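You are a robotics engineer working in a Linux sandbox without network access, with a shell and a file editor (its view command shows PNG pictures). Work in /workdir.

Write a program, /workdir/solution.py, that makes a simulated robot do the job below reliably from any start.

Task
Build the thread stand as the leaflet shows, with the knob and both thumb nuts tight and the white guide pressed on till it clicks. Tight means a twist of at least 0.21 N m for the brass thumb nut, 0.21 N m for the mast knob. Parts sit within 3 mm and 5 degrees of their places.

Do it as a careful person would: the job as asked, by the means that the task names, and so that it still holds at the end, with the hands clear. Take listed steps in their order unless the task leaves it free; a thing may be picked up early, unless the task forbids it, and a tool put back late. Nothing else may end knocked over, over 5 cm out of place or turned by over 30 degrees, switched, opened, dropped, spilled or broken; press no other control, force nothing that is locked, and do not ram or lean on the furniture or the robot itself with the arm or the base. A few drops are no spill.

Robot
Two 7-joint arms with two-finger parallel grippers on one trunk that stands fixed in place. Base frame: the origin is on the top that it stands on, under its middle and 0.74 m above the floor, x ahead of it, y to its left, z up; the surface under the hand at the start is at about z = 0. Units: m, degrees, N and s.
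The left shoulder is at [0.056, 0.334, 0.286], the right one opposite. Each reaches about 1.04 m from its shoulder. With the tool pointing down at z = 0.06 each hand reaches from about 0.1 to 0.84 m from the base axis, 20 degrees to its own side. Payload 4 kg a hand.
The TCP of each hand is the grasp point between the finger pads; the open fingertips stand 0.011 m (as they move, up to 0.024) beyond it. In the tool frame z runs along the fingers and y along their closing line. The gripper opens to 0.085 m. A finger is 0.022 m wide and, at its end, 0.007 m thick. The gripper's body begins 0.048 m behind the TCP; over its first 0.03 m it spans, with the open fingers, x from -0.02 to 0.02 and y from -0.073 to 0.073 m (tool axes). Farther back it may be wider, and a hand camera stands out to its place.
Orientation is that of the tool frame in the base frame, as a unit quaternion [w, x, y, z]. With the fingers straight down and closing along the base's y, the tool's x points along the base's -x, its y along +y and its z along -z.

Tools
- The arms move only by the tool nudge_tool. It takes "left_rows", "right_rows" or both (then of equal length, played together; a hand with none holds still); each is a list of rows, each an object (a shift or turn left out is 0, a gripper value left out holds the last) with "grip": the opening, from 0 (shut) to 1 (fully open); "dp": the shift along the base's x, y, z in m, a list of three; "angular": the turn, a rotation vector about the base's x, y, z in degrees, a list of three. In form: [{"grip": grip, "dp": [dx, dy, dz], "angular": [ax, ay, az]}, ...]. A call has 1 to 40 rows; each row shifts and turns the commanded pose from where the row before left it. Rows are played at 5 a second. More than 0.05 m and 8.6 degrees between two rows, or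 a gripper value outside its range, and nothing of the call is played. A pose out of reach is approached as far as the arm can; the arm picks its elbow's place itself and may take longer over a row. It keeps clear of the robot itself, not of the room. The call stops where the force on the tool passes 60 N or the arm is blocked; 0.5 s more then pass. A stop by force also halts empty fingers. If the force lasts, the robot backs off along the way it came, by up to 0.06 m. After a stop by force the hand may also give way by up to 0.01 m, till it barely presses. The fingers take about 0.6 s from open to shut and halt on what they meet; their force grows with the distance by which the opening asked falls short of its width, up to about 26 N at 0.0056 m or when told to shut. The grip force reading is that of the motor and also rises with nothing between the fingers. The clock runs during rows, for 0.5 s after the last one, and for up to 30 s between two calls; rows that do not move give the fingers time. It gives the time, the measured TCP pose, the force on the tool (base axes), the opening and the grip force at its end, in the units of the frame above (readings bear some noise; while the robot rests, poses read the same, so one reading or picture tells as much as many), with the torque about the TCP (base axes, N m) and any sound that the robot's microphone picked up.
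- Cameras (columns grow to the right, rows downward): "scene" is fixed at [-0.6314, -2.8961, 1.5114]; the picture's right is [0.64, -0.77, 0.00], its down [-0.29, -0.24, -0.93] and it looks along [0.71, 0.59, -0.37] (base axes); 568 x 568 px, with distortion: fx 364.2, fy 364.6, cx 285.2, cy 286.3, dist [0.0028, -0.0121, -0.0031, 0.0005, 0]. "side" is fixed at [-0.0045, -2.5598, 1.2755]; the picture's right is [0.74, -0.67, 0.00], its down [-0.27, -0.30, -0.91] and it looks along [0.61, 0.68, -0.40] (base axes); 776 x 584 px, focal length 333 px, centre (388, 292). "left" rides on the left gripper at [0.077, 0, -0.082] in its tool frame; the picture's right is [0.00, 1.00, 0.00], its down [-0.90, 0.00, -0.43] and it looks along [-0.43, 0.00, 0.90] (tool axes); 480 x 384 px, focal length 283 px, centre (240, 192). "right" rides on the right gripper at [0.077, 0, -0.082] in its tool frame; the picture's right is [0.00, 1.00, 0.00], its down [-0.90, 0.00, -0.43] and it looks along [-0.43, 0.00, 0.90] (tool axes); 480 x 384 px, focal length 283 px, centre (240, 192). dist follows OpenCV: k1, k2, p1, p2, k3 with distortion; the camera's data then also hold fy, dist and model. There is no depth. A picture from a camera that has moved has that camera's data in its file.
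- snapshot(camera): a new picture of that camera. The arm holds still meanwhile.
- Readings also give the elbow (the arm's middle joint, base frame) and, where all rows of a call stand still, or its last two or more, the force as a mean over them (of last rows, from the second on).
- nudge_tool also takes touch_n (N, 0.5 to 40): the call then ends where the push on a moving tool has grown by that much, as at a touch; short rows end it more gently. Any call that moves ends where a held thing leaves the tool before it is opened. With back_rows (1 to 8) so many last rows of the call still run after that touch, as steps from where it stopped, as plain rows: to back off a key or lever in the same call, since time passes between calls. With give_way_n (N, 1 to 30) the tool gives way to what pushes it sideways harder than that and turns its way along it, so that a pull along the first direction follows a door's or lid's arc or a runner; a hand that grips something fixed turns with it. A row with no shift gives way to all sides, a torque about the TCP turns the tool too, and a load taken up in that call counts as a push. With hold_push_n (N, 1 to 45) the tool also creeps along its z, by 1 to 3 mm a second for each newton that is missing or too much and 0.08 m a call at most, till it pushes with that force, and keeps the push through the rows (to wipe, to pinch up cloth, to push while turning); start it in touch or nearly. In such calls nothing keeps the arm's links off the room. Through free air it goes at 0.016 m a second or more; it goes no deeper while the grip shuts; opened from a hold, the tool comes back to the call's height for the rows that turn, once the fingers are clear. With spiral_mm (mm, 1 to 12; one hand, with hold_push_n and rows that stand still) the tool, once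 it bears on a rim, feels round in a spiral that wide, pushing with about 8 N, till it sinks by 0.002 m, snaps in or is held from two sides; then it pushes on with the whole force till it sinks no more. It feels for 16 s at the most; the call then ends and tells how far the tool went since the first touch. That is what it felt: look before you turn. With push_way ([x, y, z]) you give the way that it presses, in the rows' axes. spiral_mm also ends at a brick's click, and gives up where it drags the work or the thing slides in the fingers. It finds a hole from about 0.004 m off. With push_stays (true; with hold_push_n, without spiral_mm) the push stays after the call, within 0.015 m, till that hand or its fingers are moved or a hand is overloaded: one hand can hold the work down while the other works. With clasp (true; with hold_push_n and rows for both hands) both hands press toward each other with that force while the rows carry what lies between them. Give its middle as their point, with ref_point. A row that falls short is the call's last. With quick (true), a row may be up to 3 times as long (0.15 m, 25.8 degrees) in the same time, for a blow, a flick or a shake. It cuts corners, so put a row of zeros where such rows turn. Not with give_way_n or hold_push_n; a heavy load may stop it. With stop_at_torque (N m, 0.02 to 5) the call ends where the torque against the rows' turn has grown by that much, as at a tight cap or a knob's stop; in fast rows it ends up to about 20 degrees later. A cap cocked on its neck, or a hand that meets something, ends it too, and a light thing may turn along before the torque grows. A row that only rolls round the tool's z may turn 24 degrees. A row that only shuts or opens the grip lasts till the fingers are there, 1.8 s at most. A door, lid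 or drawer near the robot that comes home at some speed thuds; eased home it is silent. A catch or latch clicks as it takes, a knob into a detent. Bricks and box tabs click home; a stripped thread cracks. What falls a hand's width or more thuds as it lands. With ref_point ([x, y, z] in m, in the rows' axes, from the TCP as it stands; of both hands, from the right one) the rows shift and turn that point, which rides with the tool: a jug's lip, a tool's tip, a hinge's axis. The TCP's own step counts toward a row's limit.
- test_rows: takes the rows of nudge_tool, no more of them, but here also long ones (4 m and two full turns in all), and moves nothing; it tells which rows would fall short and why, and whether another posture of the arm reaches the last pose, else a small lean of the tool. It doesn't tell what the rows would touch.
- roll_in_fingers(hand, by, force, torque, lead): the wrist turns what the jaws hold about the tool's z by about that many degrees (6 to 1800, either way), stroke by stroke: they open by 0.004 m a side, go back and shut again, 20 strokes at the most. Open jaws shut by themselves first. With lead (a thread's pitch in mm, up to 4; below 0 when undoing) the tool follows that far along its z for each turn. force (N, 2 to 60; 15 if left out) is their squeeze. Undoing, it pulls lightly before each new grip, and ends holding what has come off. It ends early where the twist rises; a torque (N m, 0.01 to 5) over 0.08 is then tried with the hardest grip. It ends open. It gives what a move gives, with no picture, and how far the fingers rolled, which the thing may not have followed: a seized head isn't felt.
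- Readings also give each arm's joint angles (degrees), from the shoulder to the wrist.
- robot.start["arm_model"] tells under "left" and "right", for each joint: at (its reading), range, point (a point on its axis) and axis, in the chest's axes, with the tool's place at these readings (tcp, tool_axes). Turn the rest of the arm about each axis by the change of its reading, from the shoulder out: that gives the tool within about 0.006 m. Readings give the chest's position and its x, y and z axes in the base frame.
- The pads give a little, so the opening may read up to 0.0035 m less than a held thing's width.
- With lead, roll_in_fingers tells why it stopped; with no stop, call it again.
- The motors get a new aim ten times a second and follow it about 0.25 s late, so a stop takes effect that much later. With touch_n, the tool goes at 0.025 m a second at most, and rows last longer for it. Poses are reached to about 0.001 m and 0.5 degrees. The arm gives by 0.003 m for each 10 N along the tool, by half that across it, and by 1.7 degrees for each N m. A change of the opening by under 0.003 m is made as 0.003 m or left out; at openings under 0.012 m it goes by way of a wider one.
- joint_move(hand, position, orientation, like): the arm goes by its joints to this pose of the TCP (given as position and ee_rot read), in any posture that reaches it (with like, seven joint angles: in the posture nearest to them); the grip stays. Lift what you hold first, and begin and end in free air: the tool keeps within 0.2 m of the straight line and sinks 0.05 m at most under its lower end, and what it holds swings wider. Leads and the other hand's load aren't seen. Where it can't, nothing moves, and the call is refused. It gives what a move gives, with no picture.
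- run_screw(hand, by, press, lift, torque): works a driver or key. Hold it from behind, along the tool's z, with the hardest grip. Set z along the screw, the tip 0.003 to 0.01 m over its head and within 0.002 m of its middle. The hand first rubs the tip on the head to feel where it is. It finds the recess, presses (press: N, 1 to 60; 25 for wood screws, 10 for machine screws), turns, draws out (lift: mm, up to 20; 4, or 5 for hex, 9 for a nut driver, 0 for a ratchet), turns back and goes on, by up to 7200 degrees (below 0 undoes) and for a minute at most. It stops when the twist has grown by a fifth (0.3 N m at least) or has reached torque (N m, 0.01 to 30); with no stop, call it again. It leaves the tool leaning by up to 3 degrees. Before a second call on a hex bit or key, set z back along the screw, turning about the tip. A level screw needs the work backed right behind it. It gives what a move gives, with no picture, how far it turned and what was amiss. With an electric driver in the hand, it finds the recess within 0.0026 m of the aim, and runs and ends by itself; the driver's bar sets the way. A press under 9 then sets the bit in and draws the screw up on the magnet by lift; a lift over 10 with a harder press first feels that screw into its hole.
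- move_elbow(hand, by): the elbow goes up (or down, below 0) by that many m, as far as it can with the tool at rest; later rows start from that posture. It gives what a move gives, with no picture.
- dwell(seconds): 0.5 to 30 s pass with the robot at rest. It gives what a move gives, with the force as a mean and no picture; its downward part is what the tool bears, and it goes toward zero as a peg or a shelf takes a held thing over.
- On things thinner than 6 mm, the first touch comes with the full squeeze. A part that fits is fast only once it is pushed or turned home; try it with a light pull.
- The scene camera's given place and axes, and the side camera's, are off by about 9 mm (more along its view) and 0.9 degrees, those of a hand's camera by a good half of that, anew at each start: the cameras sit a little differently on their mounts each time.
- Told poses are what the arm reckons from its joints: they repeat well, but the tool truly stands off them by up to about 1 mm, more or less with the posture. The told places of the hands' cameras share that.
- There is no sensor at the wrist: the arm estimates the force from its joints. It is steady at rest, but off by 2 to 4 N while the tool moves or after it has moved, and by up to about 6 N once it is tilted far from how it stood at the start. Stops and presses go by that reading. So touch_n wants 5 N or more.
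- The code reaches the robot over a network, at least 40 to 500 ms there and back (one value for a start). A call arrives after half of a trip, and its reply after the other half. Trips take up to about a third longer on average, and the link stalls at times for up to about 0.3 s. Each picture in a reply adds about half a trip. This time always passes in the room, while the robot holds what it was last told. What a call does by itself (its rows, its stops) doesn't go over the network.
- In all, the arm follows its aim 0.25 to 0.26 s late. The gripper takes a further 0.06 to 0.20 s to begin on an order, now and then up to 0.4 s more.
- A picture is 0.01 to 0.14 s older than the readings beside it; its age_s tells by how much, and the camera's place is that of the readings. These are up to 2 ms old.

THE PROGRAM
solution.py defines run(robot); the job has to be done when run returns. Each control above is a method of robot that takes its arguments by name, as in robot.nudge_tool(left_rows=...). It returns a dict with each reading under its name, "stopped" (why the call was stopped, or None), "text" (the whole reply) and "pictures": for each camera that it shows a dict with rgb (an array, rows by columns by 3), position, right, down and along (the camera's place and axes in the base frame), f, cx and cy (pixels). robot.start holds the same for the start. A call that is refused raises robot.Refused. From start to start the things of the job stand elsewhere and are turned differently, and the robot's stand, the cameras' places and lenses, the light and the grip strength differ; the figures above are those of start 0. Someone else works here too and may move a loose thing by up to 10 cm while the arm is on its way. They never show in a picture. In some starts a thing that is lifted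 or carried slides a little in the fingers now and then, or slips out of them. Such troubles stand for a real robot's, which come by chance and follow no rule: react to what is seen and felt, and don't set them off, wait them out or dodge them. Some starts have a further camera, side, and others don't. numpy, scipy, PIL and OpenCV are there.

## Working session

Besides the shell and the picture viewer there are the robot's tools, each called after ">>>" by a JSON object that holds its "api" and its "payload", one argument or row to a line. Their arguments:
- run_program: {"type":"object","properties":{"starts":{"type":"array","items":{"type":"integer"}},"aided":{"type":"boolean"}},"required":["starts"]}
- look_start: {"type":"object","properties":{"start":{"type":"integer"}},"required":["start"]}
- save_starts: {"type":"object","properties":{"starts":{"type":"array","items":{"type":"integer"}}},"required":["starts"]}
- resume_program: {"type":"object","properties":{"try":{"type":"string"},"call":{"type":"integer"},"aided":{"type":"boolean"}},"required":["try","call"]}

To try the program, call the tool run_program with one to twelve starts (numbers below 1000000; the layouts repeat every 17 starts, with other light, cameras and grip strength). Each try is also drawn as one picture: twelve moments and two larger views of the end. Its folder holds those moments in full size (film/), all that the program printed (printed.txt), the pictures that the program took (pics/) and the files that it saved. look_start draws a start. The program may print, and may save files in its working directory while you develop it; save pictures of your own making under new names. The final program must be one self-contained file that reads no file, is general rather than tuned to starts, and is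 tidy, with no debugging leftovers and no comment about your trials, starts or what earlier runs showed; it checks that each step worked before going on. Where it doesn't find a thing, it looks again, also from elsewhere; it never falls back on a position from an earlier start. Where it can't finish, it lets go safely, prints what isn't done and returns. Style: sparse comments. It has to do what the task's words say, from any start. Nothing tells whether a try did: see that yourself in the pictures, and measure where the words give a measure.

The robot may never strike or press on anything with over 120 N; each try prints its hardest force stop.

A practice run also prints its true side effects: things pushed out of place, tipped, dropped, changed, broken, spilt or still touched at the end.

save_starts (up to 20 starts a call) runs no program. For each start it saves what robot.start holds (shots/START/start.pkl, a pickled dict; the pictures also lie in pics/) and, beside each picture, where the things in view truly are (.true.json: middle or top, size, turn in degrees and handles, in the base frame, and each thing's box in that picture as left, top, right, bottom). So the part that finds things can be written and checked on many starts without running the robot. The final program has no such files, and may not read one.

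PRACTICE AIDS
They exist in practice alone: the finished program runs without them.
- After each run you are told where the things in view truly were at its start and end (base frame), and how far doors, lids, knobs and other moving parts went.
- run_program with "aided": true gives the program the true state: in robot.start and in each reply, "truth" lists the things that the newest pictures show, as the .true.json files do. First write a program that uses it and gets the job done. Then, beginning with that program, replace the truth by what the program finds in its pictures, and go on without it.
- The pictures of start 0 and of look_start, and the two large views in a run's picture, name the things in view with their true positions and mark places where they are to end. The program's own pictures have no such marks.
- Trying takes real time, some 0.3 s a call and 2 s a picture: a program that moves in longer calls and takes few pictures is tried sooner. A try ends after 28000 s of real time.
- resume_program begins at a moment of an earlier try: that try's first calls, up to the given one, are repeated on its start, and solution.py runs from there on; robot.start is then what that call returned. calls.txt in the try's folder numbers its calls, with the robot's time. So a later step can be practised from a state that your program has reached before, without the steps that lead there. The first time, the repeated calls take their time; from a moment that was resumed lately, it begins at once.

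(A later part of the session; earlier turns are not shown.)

```bash
cd /workdir; cat src/l_build.py
```

```text
# ---------------------------------------------------------------- building

class Builder(Handler):
    def __init__(self, robot):
        super().__init__(robot)
        self.built = []

    def goal_for(self, place, entry):
        return Goal(self.bench.base.pose * place, BOARD_TOP + entry * MM)

    def true_place(self, view, goal):
        """The shift from where goal is thought to be to where this view shows it."""
        bench = self.bench
        plate = fit(BARE_PLATE, bench.base.pose, [view], (1, 1, 0.5), (0.05, 0.05, 0.2), others=bench.things(bench.base))
        top = goal.pose.up(goal.rise).p
        shift = plate(bench.base.pose.local(top)) - top
        for mast in [t for t in self.built if t.kind.turns == 4 and t.pose][-1:]:
            seed = mast.pose.shifted(shift)
            seen = fit(mast.shape, seed, [view], (0.7, 0.7, 0.5), (0.5, 0.5, 1), others=bench.things(mast))
            shift = seen(mast.pose.local(top)) - top
        return shift * [1, 1, 0]

    def insert(self, goal):
        """Puts the load on its post or into its socket; a nut or knob comes to rest on its thread."""
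        load = self.load
        arm, kind = load.arm, load.thing.kind
        for _ in range(3):
            view, pose = self.hover(goal)
            pose = pose.shifted(self.true_place(view, goal))
            depth = goal.pose.p[2] + goal.rise - pose.p[2]
            tool = pose * load.hold.inv()
            left = self.lower(tool, depth)
            if left > 3 * MM and not kind.screwed:
                arm.push(10, 8, **{'spiral_mm': 4} if left > depth - 5 * MM else {})
                left = arm.pose.p[2] - tool.p[2]
            if self.screw_on(left - depth) if kind.screwed else left < max(3 * MM, depth - 0.012):
                return
            arm.line(tool.up(depth + HOVER), 0.005)
            arm.reckon()
        raise Trouble(f'the {kind.name} does not go on')

    def roll_range(self):
        """How far the wrist can roll either way with the fingers loose."""
        arm = self.load.arm
        space, q, ends = self.space(arm), arm.present_posture(), []
        for sign in (-1, 1):
            end = arm.roll
            while sign * end < LIMITS[5, 1] and space.room(q + [0, 0, 0, 0, 0, end + 10 * sign - arm.roll],
                                                           self.load.grasp.letting_go) > 2 * MM:
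                end += 10 * sign
            ends.append(np.clip(end, *LIMITS[5]))
        return ends

    def screw_on(self, height):
        """Turns the load, which bears on its stud at this height over the tip, till it is tight."""
        load = self.load
        arm = load.arm
        if abs(height) > 5 * MM:
            return False
        low, high = self.roll_range()
        arm.push(5, 4)
        arm.play(arm.rolls(high - arm.roll, 15), hold_push_n=5, stop_at_torque=0.3)
        arm.line(arm.pose)
        turned = firm = stalls = slow = 0
        while firm < 2 and stalls < 4:
            if turned > 3600 or load.slipped():
                raise Trouble(f'the {load.thing.kind.name} does not get tight')
            back = arm.rolls(min(0, high - 50 - arm.roll) if slow else low - arm.roll)
            arm.play([arm.aim, *back, back[-1].up(-PITCH * (not slow)), back[-1].up(-PITCH * (not slow))], load.grasp.loose, 0)
            start = arm.roll
            stopped = arm.play(arm.rolls(45, 3) if slow else arm.rolls(high - start), stop_at_torque=0.35 if slow else 0.27)
            turned += arm.roll - start
            firm += bool(slow and stopped)
            stalls = stalls if slow else stalls + 1 if stopped and arm.roll - start < 70 else 0
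            slow = bool(stopped)
        return True

    def press(self, thing):
        """Presses the guide down with the shut fingertips till it clicks."""
        grasp = grasps(GUIDE)[0][1].moved_to(Pose((0, 0, GUIDE.shape.height + fingertip(0) + 8 * MM), DOWN))
        for arm in sorted(self.arms.values(), key=lambda a: norm(a.pose.p - thing.middle)):
            _, pose, _ = easiest(self.space(arm), spins(GUIDE, thing.pose), grasp, hand_boxes(0), 3 * MM, 0.03, arm.present_posture())
            if pose:
                self.travel(arm, (pose * grasp.tool).up(0.02), 0)
                arm.line(pose * grasp.tool)
                for newtons in (6, 22, 32, 44):
                    if not self.clicked():
                        arm.push(newtons, 8)
                self.withdraw(arm, 0.04)
                break
        if not self.clicked():
            raise Trouble('the guide has not clicked')

    def clicked(self):
        return any(sound in arm.heard for arm in self.arms.values() for sound in ('snap', 'click'))

    def seated(self, thing, view, goal):
        """Whether the view shows the part down on its place."""
        others, best = self.bench.things(thing), (0, 0)
        for rise in np.arange(0, goal.rise + 2 * MM, 1.5 * MM):
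            pose = fit(thing.shape, goal.pose.up(rise), [view], (1, 1, 0.7), (1, 1, 1), others=others, reaches=(2, 1.5))
            best = max(best, (likeness(thing.kind, pose, [view], others) - 0.1 * (rise > 2.5 * MM), pose.p[2] - goal.pose.p[2]))
        return best

    def build_in(self, kind, place, entry):
        goal = self.goal_for(place, entry)
        for _ in range(10):
            free = [t for t in self.bench.parts if t.kind is kind and not t.seat]
            thing = min(free, key=lambda t: norm(t.middle - goal.pose.p) if t.pose else 9)
            try:
                step = self.fetch(thing, goal)
                if step is not goal:
                    self.set_down(step)
                    continue
                self.insert(goal)
                self.seated(thing, self.let_go(goal.pose), goal)
                if kind is GUIDE:
                    self.press(thing)
                thing.seat = place
                self.built.append(thing)
                return
            except Trouble as trouble:
                print(trouble)
                self.recover()
        raise Trouble(f'the {kind.name} could not be fitted')

    def build(self):
        for step in STEPS[len(self.built):]:
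            self.build_in(*step)

    def clear_off(self):
        for arm in self.arms.values():
            try:
                self.travel(arm, PARKED[arm.hand], FULL_OPENING)
            except Trouble:
                self.withdraw(arm, 0.1)


def run(robot):
    builder = Builder(robot)
    try:
        builder.get_bearings()
        builder.take_stock()
        builder.build()
        print('The thread stand is built.')
    except Trouble as trouble:
        print(f'Stopped: {trouble}. Not done:', ', '.join(step[0].name for step in STEPS[len(builder.built):]))
    builder.clear_off()
```

```bash
cd /workdir; cat src/a_head.py src/b_shapes.py src/c_parts.py
```

```text
"""Builds the thread stand: finds each part with the hand cameras, fits it, and checks it."""
import copy
import functools
import itertools

import cv2
import numpy as np
from scipy.spatial import ConvexHull
from scipy.spatial.transform import Rotation

MM = 1e-3
EX, EY, EZ = np.eye(3)
DOWN = np.diag([1.0, -1, -1])


class Trouble(Exception):
    """A step went wrong; it may be tried again."""


# ---------------------------------------------------------------- geometry

def norm(v):
    return np.sqrt((np.asarray(v) ** 2).sum(-1))


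def unit(v):
    return np.asarray(v) / (norm(v)[..., None] + 1e-12)


def turn(axis, degrees):
    return cv2.Rodrigues(unit(axis) * np.radians(degrees))[0]


def rotation_vector(R):
    return Rotation.from_matrix(R).as_rotvec(degrees=True)


def bearing(v):
    return np.degrees(np.arctan2(v[1], v[0]))


def angle(a, b):
    return np.degrees(np.arccos(np.clip(unit(a) @ unit(b), -1, 1)))


def wrap(degrees, period=360):
    return (degrees + period / 2) % period - period / 2


def swing(a, b):
    """The least rotation that takes direction a to direction b."""
    axis = np.cross(a, b)
    if norm(axis) < 1e-9:
        axis = np.cross(a, EX if abs(a[0]) < 0.9 else EY)
    return turn(axis, angle(a, b))


def grid(*ticks):
    return np.stack(np.meshgrid(*ticks, indexing='ij'), -1).reshape(-1, len(ticks))


class Pose:
    def __init__(self, p=(0, 0, 0), R=np.eye(3)):
        self.p, self.R = np.array(p, float), np.array(R, float)

    def __mul__(self, other):
        return Pose(self.p + self.R @ other.p, self.R @ other.R)

    def __call__(self, points):
        return np.asarray(points) @ self.R.T + self.p

    @property
    def z(self):
        return self.R[:, 2]

    def inv(self):
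        return Pose(-self.R.T @ self.p, self.R.T)

    def local(self, points):
        return (np.asarray(points) - self.p) @ self.R

    def shifted(self, d):
        return Pose(self.p + d, self.R)

    def up(self, dz):
        return self.shifted(dz * EZ)

    def turned(self, R, about):
        return Pose(about + R @ (self.p - about), R @ self.R)

    def degrees_to(self, other):
        return np.degrees(np.arccos(np.clip(((self.R * other.R).sum() - 1) / 2, -1, 1)))

    def toward(self, other, share):
        w = rotation_vector(other.R @ self.R.T)
        return Pose(self.p + share * (other.p - self.p), turn(w, share * norm(w)) @ self.R)


def at(x, y, z, yaw=0):
    return Pose(np.array([x, y, z]) * MM, turn(EZ, yaw))


# ---------------------------------------------------------------- shapes (sizes in mm)

class Turned:
    """A solid of revolution; its profile (r, z) runs from the bottom outward, up and inward."""

    def __init__(self, profile, at=(0, 0, 0)):
        self.at = np.array(at) * MM
        self.profile = V = np.array(profile, float) * MM
        step = np.roll(V, -1, 0) - V
        self.normals = unit(np.c_[step[:, 1], -step[:, 0]])
        self.z0 = V[:, 1].min() - MM
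        cells = np.round((V - [0, self.z0]) * 5000).astype(np.int32)
        self.grid = np.zeros(cells.max(0)[::-1] + 6, np.uint8)
        cv2.fillPoly(self.grid, [cells], 1)
        self.grid = cv2.erode(self.grid, np.ones((3, 3), np.uint8))

    def inside(self, P):
        P = P - self.at
        col = (np.hypot(P[..., 0], P[..., 1]) * 5000 + 0.5).astype(int)
        row = ((P[..., 2] - self.z0) * 5000 + 0.5).astype(int)
        return self.grid[row.clip(0, len(self.grid) - 1), col.clip(0, self.grid.shape[1] - 1)] > 0

    def edges(self, eye, spacing):
        """Points, tangents and the normals of the faces on either side, for rims and limbs."""
        eye = eye - self.at
        out = []
        for k, (r, z) in enumerate(self.profile):
            before, after = self.normals[k - 1], self.normals[k]
            if r > 0:
                t = np.linspace(0, 2 * np.pi, max(12, int(2 * np.pi * r / spacing)), endpoint=False)
                e = np.c_[np.cos(t), np.sin(t), 0 * t]
                out.append((r * e + z * EZ, e[:, [1, 0, 2]] * [-1, 1, 0],
                            before[0] * e + before[1] * EZ, after[0] * e + after[1] * EZ))
            r2, z2 = self.profile[(k + 1) % len(self.profile)]
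            count = int(np.hypot(r2 - r, z2 - z) / spacing)
            if after[0] < 0.05 or not count:
                continue
            cosine = (after[0] * r + after[1] * (z - eye[2])) / (after[0] * np.hypot(*eye[:2]) + 1e-9)
            for side in (-1, 1) if abs(cosine) < 1 else ():
                t = np.arctan2(eye[1], eye[0]) + side * np.arccos(cosine)
                e = np.array([np.cos(t), np.sin(t), 0])
                a, b = r * e + z * EZ, r2 * e + z2 * EZ
                P = a + (np.arange(count)[:, None] + 0.5) / count * (b - a)
                n, lean = after[0] * e + after[1] * EZ, 0.01 * unit(eye - P)
                out.append((P, np.tile(unit(b - a), (count, 1)), n + lean, n - lean))
        P, T, A, B = map(np.vstack, zip(*out))
        return P + self.at, T, A, B

    def surface(self, spacing):
        out = []
        for a, b, n in zip(self.profile, np.roll(self.profile, -1, 0), self.normals):
            count = max(1, int(round(norm(b - a) / spacing)))
            for r, z in a + np.arange(count)[:, None] / count * (b - a) if max(a[0], b[0]) > 0 else ():
                t = np.linspace(0, 2 * np.pi, max(1, int(np.ceil(2 * np.pi * r / spacing))), endpoint=False)
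                out.append(np.c_[r * np.cos(t), r * np.sin(t), z + 0 * t])
        return np.vstack(out) + self.at


class Block:
    """A box from z0 to z1 with edges of radius soft; hole is the half width and depth of a square one."""

    def __init__(self, half_x, half_y, z0, z1, hole=(0, 0), at=(0, 0), soft=0.3):
        self.mid = np.array([*at, (z0 + z1) / 2]) * MM
        self.half = np.array([half_x, half_y, (z1 - z0) / 2]) * MM
        self.hole, self.soft = np.array(hole) * MM, soft * MM

    def inside(self, P):
        Q = P - self.mid
        hollow = (abs(Q[..., :2]) < self.hole[0]).all(-1) & (Q[..., 2] > self.half[2] - self.hole[1])
        return (norm(np.maximum(abs(Q) - self.half + self.soft, 0)) < self.soft - 0.2 * MM) & ~hollow

    def edges(self, eye, spacing):
        axes, lines = np.eye(3), []
        for k, s, t in itertools.product(range(3), (-1, 1), (-1, 1)):
            a, b = s * axes[k - 1], t * axes[k - 2]
            core = (a + b) * (self.half - self.soft)
            sight = eye - self.mid - core
            out = unit(a + b if (sight @ a) * (sight @ b) > 0 else abs(sight @ b) * a + abs(sight @ a) * b)
            lines.append((core + self.soft * out, axes[k], self.half[k] - 2 * self.soft, a, b))
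        for a, b in ((EX, EY), (EY, EX), (-EX, EY), (-EY, EX)) if self.hole[0] else ():
            lines.append((a * self.hole[0] + self.half[2] * EZ, b, self.hole[0], EZ, -a))
        counts = [max(1, int(2 * line[2] / spacing)) for line in lines]
        mid, T, half, A, B = (np.repeat(column, counts, 0) for column in zip(*lines))
        along = np.concatenate([(2 * np.arange(n) + 1) / n - 1 for n in counts]) * half
        return self.mid + mid + along[:, None] * T, T, A, B

    def surface(self, spacing):
        Q = grid(*[np.linspace(-1, 1, 1 + int(np.ceil(2 * h / spacing))) for h in self.half])
        return self.mid + Q[abs(Q).max(1) > 0.999] * self.half


class Boxes:
    """Boxes given as x0, x1, y0, y1, z0, z1 and, perhaps, the radius of their edges along z."""

    def __init__(self, boxes):
        spans = np.array([box[:6] for box in boxes]).reshape(-1, 3, 2) * MM
        self.round = np.array([sum(box[6:]) for box in boxes]) * MM
        self.mid, half = spans.mean(2), np.ptp(spans, axis=2) / 2
        self.corners = self.mid[:, None] + grid((-1, 1), (-1, 1), (-1, 1)) * half[:, None]
        self.core = half - self.round[:, None] * [1, 1, 0]

    def gaps(self, P):
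        x, y, z = np.maximum(abs(P.T[:, :, None] - self.mid.T[:, None]) - self.core.T[:, None], 0)
        return np.sqrt((np.maximum(np.sqrt(x * x + y * y) - self.round, 0) ** 2 + z * z).min(1))


class Shape:
    def __init__(self, *solids, spacing=3):
        self.solids = solids
        skins = [s.surface(spacing * MM) for s in solids]
        self.skin = np.vstack(skins)
        self.spans = np.array([(P.min(0), P.max(0)) for P in skins])
        self.hull = self.skin[ConvexHull(self.skin).vertices]
        self.height = self.skin[:, 2].max()
        self.middle = (self.skin.min(0) + self.skin.max(0)) / 2
        self.radius = norm(self.skin - self.middle).max()
        self.bounds = Boxes([np.c_[self.skin.min(0), self.skin.max(0)].ravel() / MM])

    def inside(self, P):
        return np.any([s.inside(P) for s in self.solids], 0)

    def hides(self, P, eye):
        """Which of the points lie behind this shape as seen from eye."""
        way = unit(eye - P) + 1e-9
        ends = (self.spans[:, :, None] - P) / way
        firsts, lasts = ends.min(1).max(2).clip(0.8 * MM), np.minimum(ends.max(1).min(2), norm(eye - P))
        hidden = np.zeros(len(P), bool)
        for k in np.nonzero((firsts < lasts).any(1))[0]:
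            hit = firsts[k] < lasts[k]
            steps = firsts[k, hit, None] + (lasts - firsts)[k, hit, None] * (np.arange(16) / 16) ** 1.6
            hidden[hit] |= self.solids[k].inside(P[hit, None] + steps[..., None] * way[hit, None]).any(1)
        return hidden

    def outline(self, eye, spacing):
        """The edges seen from eye: points, tangents, and outward normals (zero on inner creases)."""
        P, T, A, B = map(np.vstack, zip(*[s.edges(eye, spacing) for s in self.solids]))
        front_a, front_b = ((eye - P) * A).sum(1) > 0, ((eye - P) * B).sum(1) > 0
        rim = front_a != front_b
        keep = (rim | (front_a & front_b & ((A * B).sum(1) < 0.75))) & (P[:, 2] > -MM)
        P, T, N = P[keep], T[keep], (unit(A + B) * rim[:, None])[keep]
        seen = ~self.hides(P, eye)
        return P[seen], T[seen], N[seen]


def rod(r, z0, z1, at=(0, 0, 0)):
    return Turned([(0, z0), (r, z0), (r, z1), (0, z1)], at)


def ring(inner, outer, z0, z1, at=(0, 0, 0)):
    return Turned([(inner, z0), (outer, z0), (outer, z1), (inner, z1)], at)


# ---------------------------------------------------------------- the kit

class Kind:
    """A kind of part; the pads may close on it at the heights in holds.

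    tint bounds log(red / green), log(blue / green) and log(green), all against the board's wood.
    rests are the tilts at which it lies still, asides those at which it may be put down (from a small
    one it rocks upright). turns is its symmetry (0: round)."""

    def __init__(self, name, shape, tint=None, holds=(), rests=(0,), asides=(0,), turns=0, screwed=False):
        self.name, self.shape, self.turns, self.rests, self.screwed = name, shape, turns, rests, screwed
        self.tint, self.holds, self.width = np.array(tint), np.array(holds) * MM, np.ptp(shape.skin[:, 1])
        self.asides, self.leans = asides, (14, 35) if shape.radius < 0.02 else (14,)

    def attitudes(self, tilt):
        yaws = np.arange(0, 360, 15) if tilt % 180 else np.arange(0, 360 / self.turns, 15) if self.turns else [0]
        return [turn(EZ, yaw) @ turn(EY, tilt) for yaw in yaws[::3 if tilt in self.leans else 1]]


class Thing:
    """Something on the bench. It has no pose while it is lost, and a seat once it is built in."""

    def __init__(self, kind, pose=None, leaning=False, racked=False):
        self.kind, self.shape, self.pose, self.leaning, self.racked = kind, kind.shape, pose, leaning, racked
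        self.views, self.score, self.seat, self.last_place = [], 0, None, None

    def become(self, other):
        vars(self).update(vars(other))

    def lose(self):
        self.last_place, self.pose, self.seat, self.racked = self.middle, None, None, False

    @property
    def middle(self):
        return self.pose(self.shape.middle)


def grey(darkest, brightest):
    return (-0.25, -0.04), (0.12, 0.42), (darkest, brightest)


ANY = (-5, 5)
GREEN = (-0.7, -0.15), (-0.02, 0.32), ANY
CONE = Shape(Turned([(19, 0), (29, 0), (29, 5.5), (28.6, 5.6), (20.2, 99), (11, 100.5), (11, 112), (7.5, 112), (7.5, 90)]))
GUIDE = Kind('china guide', Shape(Turned([(3.8, 0), (9, 0), (9, 11.6), (6.4, 15.2), (6.4, 16.2), (9, 19.5), (9, 23.9),
                                          (0, 23.9), (0, 12), (3, 12)])), grey(-0.3, 5), [11], (0, 90, 180), (0, 90))
DISC = Kind('tension disc', Shape(Turned([(4, 0), (15, 0.9), (15, 3.5), (4, 4.4)])), grey(-1, 5), [2.5])
SPRING = Kind('tension spring', Shape(ring(4.5, 6.8, 0, 18)), grey(-5, -0.5), [13, 9], (0, 90), (0, 90))
NUT = Kind('brass thumb nut', Shape(Turned([(2.7, 0), (7, 0), (7, 4), (13.6, 4), (13.6, 14), (2.7, 14)])),
           ((-0.22, 0.25), (-1.1, -0.19), ANY), [10], (0, 90, 180), (0, 22, 90), screwed=True)
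PAD = Kind('cork pad', Shape(ring(4.4, 29, 0, 9.6)), ((0.055, 0.17), (-0.26, -0.07), ANY), [6], asides=(0, 20))
HOLDER = Kind('cone holder', Shape(Turned([(4.2, 0), (18.3, 0), (14.3, 40), (10.4, 41), (10.4, 54), (4.2, 54)])),
              ((-0.25, 0.05), (0.03, 0.45), (-5, -0.7)), [49, 28], (0, 96, 180), (0, 96))
PURPLE = Kind('purple yarn cone', CONE, ((0, 0.45), (0.65, 1.3), ANY), [66, 80], (0, 95), (0, 95))
ORANGE = Kind('orange yarn cone', CONE, ((0.35, 0.85), (-1.4, -0.5), ANY), [66, 80], (0, 95), (0, 95))
GREEN_MAST = Kind('green mast', Shape(Block(5, 5, 0, 20), Block(9, 9, 20, 130, hole=(5.6, 20))),
                  GREEN, [110], [90], [90], turns=4)
SILVER_MAST = Kind('silver mast', Shape(Block(5, 5, 0, 20), Block(9, 9, 20, 120), Block(5, 5, 120, 128), rod(2.5, 128, 138)),
                   ((-0.25, 0.06), (-0.03, 0.42), (-0.9, 5)), [104], [90], [90], turns=4)
GUIDE_ARM = Kind('guide arm', Shape(Block(57, 11, 0, 10, hole=(5.7, 11)), *[ring(4.5, 11, 1, 9, (x, 0, 0)) for x in (-66, 66)]),
                 GREEN, [6], turns=2)
KNOB = Kind('mast knob', Shape(Turned([(2.5, 0), (7.7, 0), (7.7, 11), (13.7, 11), (13.7, 22.5), (12.2, 24), (0, 24),
                                       (0, 10), (2.5, 10)])),
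            ((0.4, 1.6), (0.15, 0.6), ANY), [19], (0, 62, 90, 180), (0, 12, 62), screwed=True)

PITCH = 0.9 * MM  # what a nut or the knob sinks in one stroke of the wrist
BOARD_TOP = 9 * MM
PLATE = Block(105, 75, -9, 13, soft=2)
POSTS = [solid for x in (-66, 66) for solid in
         (rod(9, 13, 23.8, (x, -52, 0)), rod(3, 23.8, 59, (x, -52, 0)), rod(4, 13, 89, (x, 32, 0)))]
POSTS += [rod(7, 13, 24, (0, -52, 0)), rod(3, 24, 35, (0, -52, 0)), Block(13, 13, 13, 37, (5.5, 20), (0, 32))]
BASE = Kind('base', Shape(PLATE, *POSTS, spacing=4))
BARE_PLATE = Shape(PLATE, spacing=20)
LEAFLET = Kind('leaflet', Shape(*[Block(214, half, z0, z1, at=(0, y)) for y, half, z0, z1 in
                                  ((0, 155, -8, 1), (-10, 125, -40, -8), (-22, 90, -85, -40), (-37, 55, -140, -85))], spacing=10))
RACK = Kind('rack', Shape(*[Block(14, 14, 0, 21, at=(x, -110)) for x in (-345, 345)],
                          *[Block(4, 22, 0, 8, at=(x, -122)) for x in (-35, 35)],
                          *[rod(3, 0, 16, (s * x, -32, 0)) for s in (-1, 1) for x in (155, 217, 275)]))
STOOLS = Kind('stools', Shape(*[Block(90, 100, -9, 110, at=(x, 415)) for x in (-650, 375)], spacing=10))

# Where the board holds the parts that come racked, from the middle of the base.
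RACKED = [(DISC, at(s * x, -32, 10)) for s in (-1, 1) for x in (155, 217)]
RACKED += [(SPRING, at(x, -32, 10)) for x in (-275, 275)]
RACKED += [(GREEN_MAST, at(-345, -110, 1)), (SILVER_MAST, at(345, -110, 1)), (GUIDE_ARM, at(0, -122, 8))]
LOOSE = [PURPLE, ORANGE, KNOB, HOLDER, HOLDER, NUT, NUT, PAD, PAD, GUIDE]

# The leaflet's steps: the part, its place on the base, and the height (mm) of the post or socket that it goes on.
SIDES = (-66, 66)
STEPS = [(GUIDE, at(0, -52, 24), 35)]
STEPS += [(DISC, at(x, -52, z), 59) for x in SIDES for z in (24, 28.4)]
STEPS += [(kind, at(x, -52, z), 59) for kind, z in ((SPRING, 32.8), (NUT, 50.8)) for x in SIDES]
STEPS += [(kind, at(x, 32, z), 89) for kind, z in ((PAD, 13), (HOLDER, 22.6)) for x in SIDES]
STEPS += [(PURPLE, at(-66, 32, 22.6), 89), (ORANGE, at(66, 32, 22.6), 89)]
STEPS += [(GREEN_MAST, at(0, 32, 17), 37), (SILVER_MAST, at(0, 32, 127), 147)]
STEPS += [(GUIDE_ARM, at(0, 32, 247), 265), (KNOB, at(0, 32, 257), 265)]
```

```bash
cd /workdir; cat src/d_view.py src/e_arm.py
```

```text
# ---------------------------------------------------------------- pictures

def sample(image, uv):
    flat = uv.reshape(len(uv), -1, 2).astype(np.float32)
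    values = cv2.remap(image, flat, None, cv2.INTER_CUBIC, borderMode=cv2.BORDER_REPLICATE)
    return values.reshape(uv.shape[:-1] + image.shape[2:])


def robust_step(J, r, weight, scale, offset, sigma):
    """One Gauss-Newton step under a Cauchy loss and a Gaussian prior."""
    x = np.zeros(len(sigma))
    for _ in range(6):
        Jw = J.T * weight / (1 + ((r - J @ x) / scale) ** 2)
        x = np.linalg.solve(Jw @ J + np.diag(sigma ** -2.0), Jw @ r - offset / sigma ** 2)
    return x


class View:
    def __init__(self, picture, arm):
        self.arm, self.tool, self.width = arm, arm.pose, arm.width
        self.rgb, self.f = np.asarray(picture['rgb']), picture['f']
        self.centre = np.array([picture['cx'], picture['cy']]) - 0.5
        U, _, V = np.linalg.svd(np.column_stack([picture[k] for k in ('right', 'down', 'along')]))
        self.told = Pose(picture['position'], U @ V)
        self.image = cv2.GaussianBlur(16 * np.sqrt(self.rgb.astype(np.float32) + 8), (0, 0), 0.7)
        gx, gy = (cv2.Scharr(self.image, -1, *d, scale=1 / 32) for d in ((1, 0), (0, 1)))
        xx, yy, xy = (gx * gx).sum(2), (gy * gy).sum(2), (gx * gy).sum(2)
        self.grain = np.sqrt(np.percentile(xx + yy, 40))
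        self.lie = np.dstack([xx - yy, 2 * xy]) / (xx + yy + (2.5 * self.grain) ** 2)[..., None]
        logs = np.log(cv2.GaussianBlur(self.rgb.astype(np.float32), (0, 0), 0.9) + 4)
        self.colour = logs - logs[..., 1:2] * np.float32([1, 0, 1])
        self.colour = self.colour[..., [0, 2, 1]]
        self.remount()
        self.mask_fingers()

    def project(self, P):
        q = self.camera.local(P)
        return self.f * q[..., :2] / q[..., 2:].clip(0.01) + self.centre

    def ray(self, uv):
        d = (np.asarray(uv) - self.centre) / self.f
        return unit(np.concatenate([d, np.ones_like(d[..., :1])], -1)) @ self.camera.R.T

    def at_height(self, uv, z):
        d, eye = self.ray(uv), self.camera.p
        return eye + d * (z - eye[2]) / d[..., 2:].clip(max=-0.05)

    def remount(self):
        self.camera = self.told * self.arm.mount

    def mask_fingers(self):
        self.free = np.zeros(self.rgb.shape[:2], np.uint8)
        self.free[3:-3, 3:-3] = 1
        for corners in Boxes(fingers(self.width, self.width)).corners:
            hull = cv2.convexHull(np.round(self.project(self.tool(corners))).astype(np.int32))
            cv2.fillConvexPoly(self.free, hull, 0)
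        self.free = cv2.erode(self.free, np.ones((5, 5), np.uint8))

    def pick(self, image, uv):
        pixel = np.round(uv).astype(int)
        return image[pixel[..., 1].clip(0, image.shape[0] - 1), pixel[..., 0].clip(0, image.shape[1] - 1)]

    def sees(self, P, others=()):
        seen = self.pick(self.free, self.project(P)) > 0
        if seen.any() and others:
            eye = self.camera.p
            middles = np.array([thing.middle for thing in others]) - eye
            misses = (middles ** 2).sum(1) - ((unit(P[seen] - eye) @ middles.T) ** 2).max(0)
            for thing, miss in zip(others, misses):
                if miss < thing.shape.radius ** 2:
                    seen &= ~thing.shape.hides(thing.pose.local(P), thing.pose.local(eye))
        return seen

    def hull(self, shape, pose):
        return cv2.convexHull(self.project(pose(shape.hull)).astype(np.float32))[:, 0]

    def outline(self, shape, pose, others=(), held=False):
        """The visible edges: their points, pixels and image normals, and the share that is in sight."""
        eye = self.camera.p
        spacing = max(2 * norm(eye - pose(shape.middle)) / self.f, shape.radius / 30)
        P, T, N = shape.outline(pose.local(eye), spacing)
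        P, T = pose(P), T @ pose.R.T
        seen = (abs(self.project(P) - self.centre) < self.centre - 3).all(1) if held else self.sees(P, others)
        if shape is BARE_PLATE:
            seen &= N.any(1)
        P, T = P[seen], T[seen]
        uv = self.project(P)
        return P, uv, unit(self.project(P + 1e-4 * T) - uv)[:, ::-1] * [1, -1], seen.sum() / max(1, len(seen))

    def agreement(self, uv, n):
        """How well the picture's edges lie along these: 1 at best, about 0 by chance."""
        twice = np.c_[n[:, 0] ** 2 - n[:, 1] ** 2, 2 * n[:, 0] * n[:, 1]]
        return (self.pick(self.lie, uv) * twice).sum(-1).mean(-1)

    def slide(self, shape, pose, others, span, held=False):
        """The best agreement as the outline slides by up to span times its size, and that shift."""
        _, uv, n, _ = self.outline(shape, pose, others, held)
        if len(uv) < 8:
            return 0, np.zeros(2)
        reach = min(16, round(span * self.size(shape, pose.p)))
        shifts = grid(*[np.arange(-reach, reach + 1, 1 + reach // 7)] * 2)
        few = slice(None, None, 1 + len(uv) // 120)
        scores = self.agreement(uv[few] + shifts[:, None], n[few])
        return scores.max(), shifts[scores.argmax()]

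    def tinted(self, kind, colour):
        low, high = (kind.tint.T + self.arm.wood).astype(np.float32)
        return (np.minimum(colour - low, high - colour) / np.float32([0.04, 0.04, 0.2]) + 0.5).clip(0, 1).min(-1)

    def size(self, shape, point):
        return self.f * shape.radius / norm(point - self.camera.p)

    def spots(self, kind, leaflet):
        """The pixels round which the picture has most of this kind's colour."""
        print_free = cv2.fillConvexPoly(self.free.copy(), np.round(self.hull(leaflet.shape, leaflet.pose)).astype(np.int32), 0)
        size = self.size(kind.shape, self.at_height(self.centre, 0.02)) / 2
        tint = cv2.resize(self.tinted(kind, self.colour) * print_free, None, fx=0.5, fy=0.5, interpolation=cv2.INTER_AREA)
        peak = cv2.GaussianBlur(tint, (0, 0), 0.4 * size) - 0.8 * cv2.GaussianBlur(tint, (0, 0), size)
        rows, cols = np.nonzero((peak >= cv2.dilate(peak, np.ones((int(size) | 1,) * 2))) & (peak > 0.09))
        return 2 * np.c_[cols, rows][np.argsort(-peak[rows, cols])] + 0.5

    def cover(self, kind, pose, slide=0):
        """How well the kind's colour fills its silhouette and ends there, at the best shift (in its own sizes)."""
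        hull = self.hull(kind.shape, pose)
        hull = np.vstack([hull, hull[:1]])
        arc = np.r_[0, np.cumsum(norm(np.diff(hull, axis=0)))]
        rim = np.column_stack([np.interp(np.arange(24) / 24 * arc[-1], arc, c) for c in hull.T])
        out = unit(np.roll(rim, -1, 0) - np.roll(rim, 1, 0))[:, ::-1] * [1, -1]
        breadth = ((rim - rim.mean(0)) * out).sum(1).min()
        rings = rim + out * breadth * np.array([-0.55, -0.2, 0.25])[:, None, None]
        ticks = np.linspace(-1, 1, 9 if slide else 1) * slide * self.size(kind.shape, pose.p)
        shifts = grid(ticks, ticks)
        uv = rings + shifts[:, None, None]
        free = self.pick(self.free, uv)
        tint = (self.tinted(kind, self.pick(self.colour, uv)) * free).sum(2) / free.sum(2).clip(12)
        scores = tint @ [0.5, 0.5, -0.8] - 1e-4 * norm(shifts)
        return scores.max(), shifts[scores.argmax()]

    def offsets(self, uv, n, reach, mix):
        """How far along each normal the nearest strong edge lies, and how much it counts."""
        s = np.arange(-reach - 1, reach + 1.01, 0.5)
        line, side = uv[:, None] + s[:, None] * n[:, None], n[:, None, ::-1] * [1, -1]
        profile = sum(sample(self.image, line + k * side) for k in (-1, 0, 1)) @ mix / 3
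        slope = norm(profile[:, 2:] - profile[:, :-2])
        before, here, after = slope[:, :-2], slope[:, 1:-1], slope[:, 2:]
        merit = np.sqrt(here) * ((here >= before) & (here > after)) * np.exp(-0.5 * (s[2:-2] / reach) ** 2)
        best = np.arange(len(uv)), merit.argmax(1)
        a, b, c = before[best], here[best], after[best]
        offset = s[2:-2][best[1]] + (0.25 * (a - c) / (a - 2 * b + c - 1e-6)).clip(-0.5, 0.5)
        return offset, (merit[best] > 0) * b ** 2 / (b ** 2 + (3 * self.grain) ** 2)

    def match(self, shape, pose, reach, others=(), held=False):
        """Edge points, the pixels that each moves per metre, their offsets and their weights."""
        P, uv, n, _ = self.outline(shape, pose, others, held)
        if len(P) < 8:
            return np.zeros((0, 3)), np.zeros((0, 3)), np.zeros(0), np.zeros(0)
        mix = np.array([[1], [-1], [0]]) if shape is BARE_PLATE else np.eye(3)
        offset, weight = self.offsets(uv, n, reach, mix)
        q = self.camera.local(P)
        gain = np.c_[n, -(n * q[:, :2]).sum(1) / q[:, 2]] * self.f / q[:, 2:]
        return P, gain @ self.camera.R.T, offset, weight * min(8, 300 / len(P))


def fit(shape, seed, views, shift, tilt, frame=np.eye(3), reaches=(3, 2, 1.5), others=(), held=False, start=None):
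    """Fits a pose to the edges; shift (mm) and tilt (degrees) tell how far it may leave seed along frame's axes."""
    pivot = seed.local(views[0].tool.p) if held else shape.middle
    sigma = np.r_[np.broadcast_to(shift, 3) * MM, np.radians(np.broadcast_to(tilt, 3))] + 1e-7
    pose = start or seed
    for reach in reaches:
        centre = pose(pivot)
        P, gain, r, weight = map(np.concatenate, zip(*[v.match(shape, pose, reach, others, held) for v in views]))
        J = np.c_[gain @ frame, np.cross(P - centre, gain) @ frame]
        offset = np.r_[(centre - seed(pivot)) @ frame, np.radians(rotation_vector(pose.R @ seed.R.T)) @ frame]
        x = robust_step(J, r, weight, reach / 3, offset, sigma)
        pose = pose.turned(cv2.Rodrigues(frame @ x[3:])[0], centre).shifted(frame @ x[:3])
    return pose


def fit_held(shape, hold, view):
    """How a held part sits in the tool's frame. One view tells no depth, so it is taken to have slid only if it plainly has."""
    tool, seeds = view.tool, []
    slides = grid(np.arange(-9, 10), [0], np.arange(-9, 16)) * MM
    for pitch in range(-21, 22, 3):
        swung = hold.turned(turn(EY, pitch), np.zeros(3))
        P, _, n, _ = view.outline(shape, tool * swung, held=True)
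        scores = view.agreement(view.project(P[::2] + (slides @ tool.R.T)[:, None]), n[::2])
        scores -= norm(slides * [25, 0, 10]) + 0.006 * abs(pitch)
        seeds.append((scores.max(), swung.shifted(slides[scores.argmax()])))
    near, far = (fit(shape, tool * seed, [view], (0.6, 0.15, 0.6), (0.3, 1, 0.3), tool.R, held=True)
                 for seed in (hold, max(seeds, key=lambda s: s[0])[1]))
    P, uv, n, _ = view.outline(shape, near, held=True)
    apart = abs(((view.project(far(near.local(P))) - uv) * n).sum(1)).mean()
    gain = view.agreement(*view.outline(shape, far, held=True)[1:3]) - view.agreement(uv, n)
    return tool.inv() * (far if apart > 1.6 and gain > 0.15 else near)


# ---------------------------------------------------------------- the arms

UPPER_ARM, FOREARM, HAND = 0.4208, 0.3143, 0.3095
LIMITS = np.array([(-160, 160), (-50, 118), (14, 143), (-165, 165), (8, 114), (-166, 166)])
FULL_OPENING = 0.085
GIVE = 0.3 * MM  # per newton along the tool
LENS = Pose((0.077, 0, -0.082), turn(EY, -25.5) @ turn(EZ, 90))
HAND_BODY = [(-22, 22, -38, 38, -80, -48), (-41, 41, -41, 41, -110, -80, 36), (-46, 46, -46, 46, -350, -110, 44),
             (55, 100, -16, 16, -112, -74), (30, 80, -47, 47, -168, -112, 15), (-60, -30, -18, 18, -122, -84)]


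def fingertip(width):
    """How far the fingertips stand beyond the TCP."""
    return np.sqrt(0.0575 ** 2 - (width / 2 - 0.0055) ** 2) - 0.033


def fingers(width, opening):
    """Boxes (mm) round the fingers as they go between width and opening."""
    tip, back, a, b = fingertip(width) / MM, fingertip(opening) / MM, width / 2 / MM, opening / 2 / MM
    one = [(-11, 11, a, b + 7.5, back - 38, tip), (-9, 9, a, b + 14, back - 38, tip - 9),
           (-15, 15, a, b + 34, back - 54, tip - 36), (-20, 20, a / 2, b / 3 + 60, -80, tip - 54)]
    return one + [(x0, x1, -y1, -y0, z0, z1) for x0, x1, y0, y1, z0, z1 in one]


class Arm:
    def __init__(self, robot, hand):
        self.robot, self.hand = robot, hand
        points = np.array(robot.start['arm_model'][hand]['point']) + robot.start['chest position']
        self.shoulder = np.r_[points[0, :2], points[1, 2]]
        self.side = 1 if hand == 'left' else -1
        self.mount = Pose()
        self.wood = np.zeros(3)
        self.heard = ''
        self.read(robot.start)
        self.aim = self.pose

    def read(self, reply):
        w, x, y, z = reply[self.hand + '_ee_rot']
        self.pose = Pose(reply[self.hand + '_position'], Rotation.from_quat([x, y, z, w]).as_matrix())
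        self.width = reply[self.hand + '_gripper_width']
        self.force = np.array(reply[self.hand + '_force'])
        self.joints = np.array(reply[self.hand + '_joint angles'])
        self.heard += str(reply.get('heard') or '')
        self.reply = reply
        return reply

    def posture(self, pose):
        """The elbow-up angles that come nearest to pose: swing, lean, elbow and the wrist's three."""
        wrist = pose.p - HAND * pose.z - self.shoulder
        d = np.clip(norm(wrist), 0.15, UPPER_ARM + FOREARM - 1e-4)
        elbow = np.degrees(np.arccos((d * d - UPPER_ARM ** 2 - FOREARM ** 2) / (2 * UPPER_ARM * FOREARM)))
        rise = np.degrees(np.arccos((UPPER_ARM ** 2 + d * d - FOREARM ** 2) / (2 * UPPER_ARM * d)))
        lean = angle(wrist, EZ) - rise
        M = (turn(EZ, bearing(wrist)) @ turn(EY, lean + elbow)).T @ pose.R
        return np.array([bearing(wrist), lean, elbow, bearing(M[:, 2]), angle(M[:, 2], EZ),
                         bearing([M[2, 0], -M[2, 1]])])

    def reaches(self, pose):
        q = self.posture(pose)
        return bool(((q > LIMITS[:, 0]) & (q < LIMITS[:, 1])).all())

    def frames(self, q):
        """The tool's pose, the elbow and the wrist in posture q."""
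        upper = turn(EZ, q[0]) @ turn(EY, q[1])
        lower = upper @ turn(EY, q[2])
        R = lower @ turn(EZ, q[3]) @ turn(EY, q[4]) @ turn(EZ, q[5] + 180)
        elbow = self.shoulder + UPPER_ARM * upper[:, 2]
        wrist = elbow + FOREARM * lower[:, 2]
        return Pose(wrist + HAND * R[:, 2], R), elbow, wrist

    @property
    def roll(self):
        return self.side * self.joints[6]

    def present_posture(self):
        q = self.posture(self.aim)
        q[5] += 360 * round((self.roll - q[5]) / 360)
        return q

    def play(self, poses, opening=None, then=None, **options):
        """Leads the commanded pose through poses, one row each; tells why it stopped, if it did.

        The fingers go to opening in the first row, and to then in the last."""
        rows = [{'dp': (b.p - a.p).tolist(), 'angular': rotation_vector(b.R @ a.R.T).tolist()}
                for a, b in zip([self.aim, *poses], poses)]
        for row, width in ((rows[0], opening), (rows[-1], then)):
            if width is not None:
                row['grip'] = float(min(1, width / FULL_OPENING))
        for first in range(0, len(rows), 40):
            stopped = self.read(self.robot.nudge_tool(**{self.hand + '_rows': rows[first:first + 40]}, **options))['stopped']
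            if stopped:
                self.aim = self.pose
                if 'touch_n' in options and len(poses) > 1:
                    way = unit(poses[-1].p - poses[-2].p)
                    self.aim = poses[-1].shifted(way * (way @ (self.pose.p - poses[-1].p)))
                return stopped
        self.aim = self.pose.up(-GIVE * self.force[2]) if 'hold_push_n' in options else poses[-1]

    def line(self, goal, step=0.04, degrees=8, **options):
        count = int(max(norm(goal.p - self.aim.p) / step, self.aim.degrees_to(goal) / degrees)) + 1
        return self.play([self.aim.toward(goal, (k + 1) / count) for k in range(count)], **options)

    def grip(self, opening):
        self.play([self.aim], opening)

    def push(self, newtons, rows=6, **options):
        self.play([self.aim] * rows, hold_push_n=newtons, push_way=[0, 0, -1], **options)

    def rolls(self, degrees, step=23.5):
        count = int(abs(degrees) / step) + 1
        return [self.aim * at(0, 0, 0, degrees * (k + 1) / count) for k in range(count)]

    def reckon(self):
        """In free air the commanded pose is near the measured one; tells by how much it was thought to differ."""
        off = norm(self.pose.p - self.aim.p) + self.pose.degrees_to(self.aim) * 2 * MM
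        self.aim = self.aim.toward(self.pose, 0.3 if off < 2.5 * MM else 1)
        return off

    def swing_to(self, goal):
        """Goes to goal by the joints, into the elbow-up posture."""
        q = self.posture(goal)
        like = [-self.side * q[0], q[1], 0, q[2], self.side * q[3], q[4], self.side * q[5]]
        x, y, z, w = Rotation.from_matrix(goal.R).as_quat().tolist()
        try:
            self.read(self.robot.joint_move(hand=self.hand, position=goal.p.tolist(), orientation=[w, x, y, z],
                                            like=[float(a) for a in like]))
        except self.robot.Refused:
            return False
        self.aim = self.pose if self.reply['stopped'] else goal
        return not self.reply['stopped']

    def look(self):
        self.shot = self.robot.snapshot(camera=self.hand)
        return View(self.shot['pictures'][self.hand], self)
```

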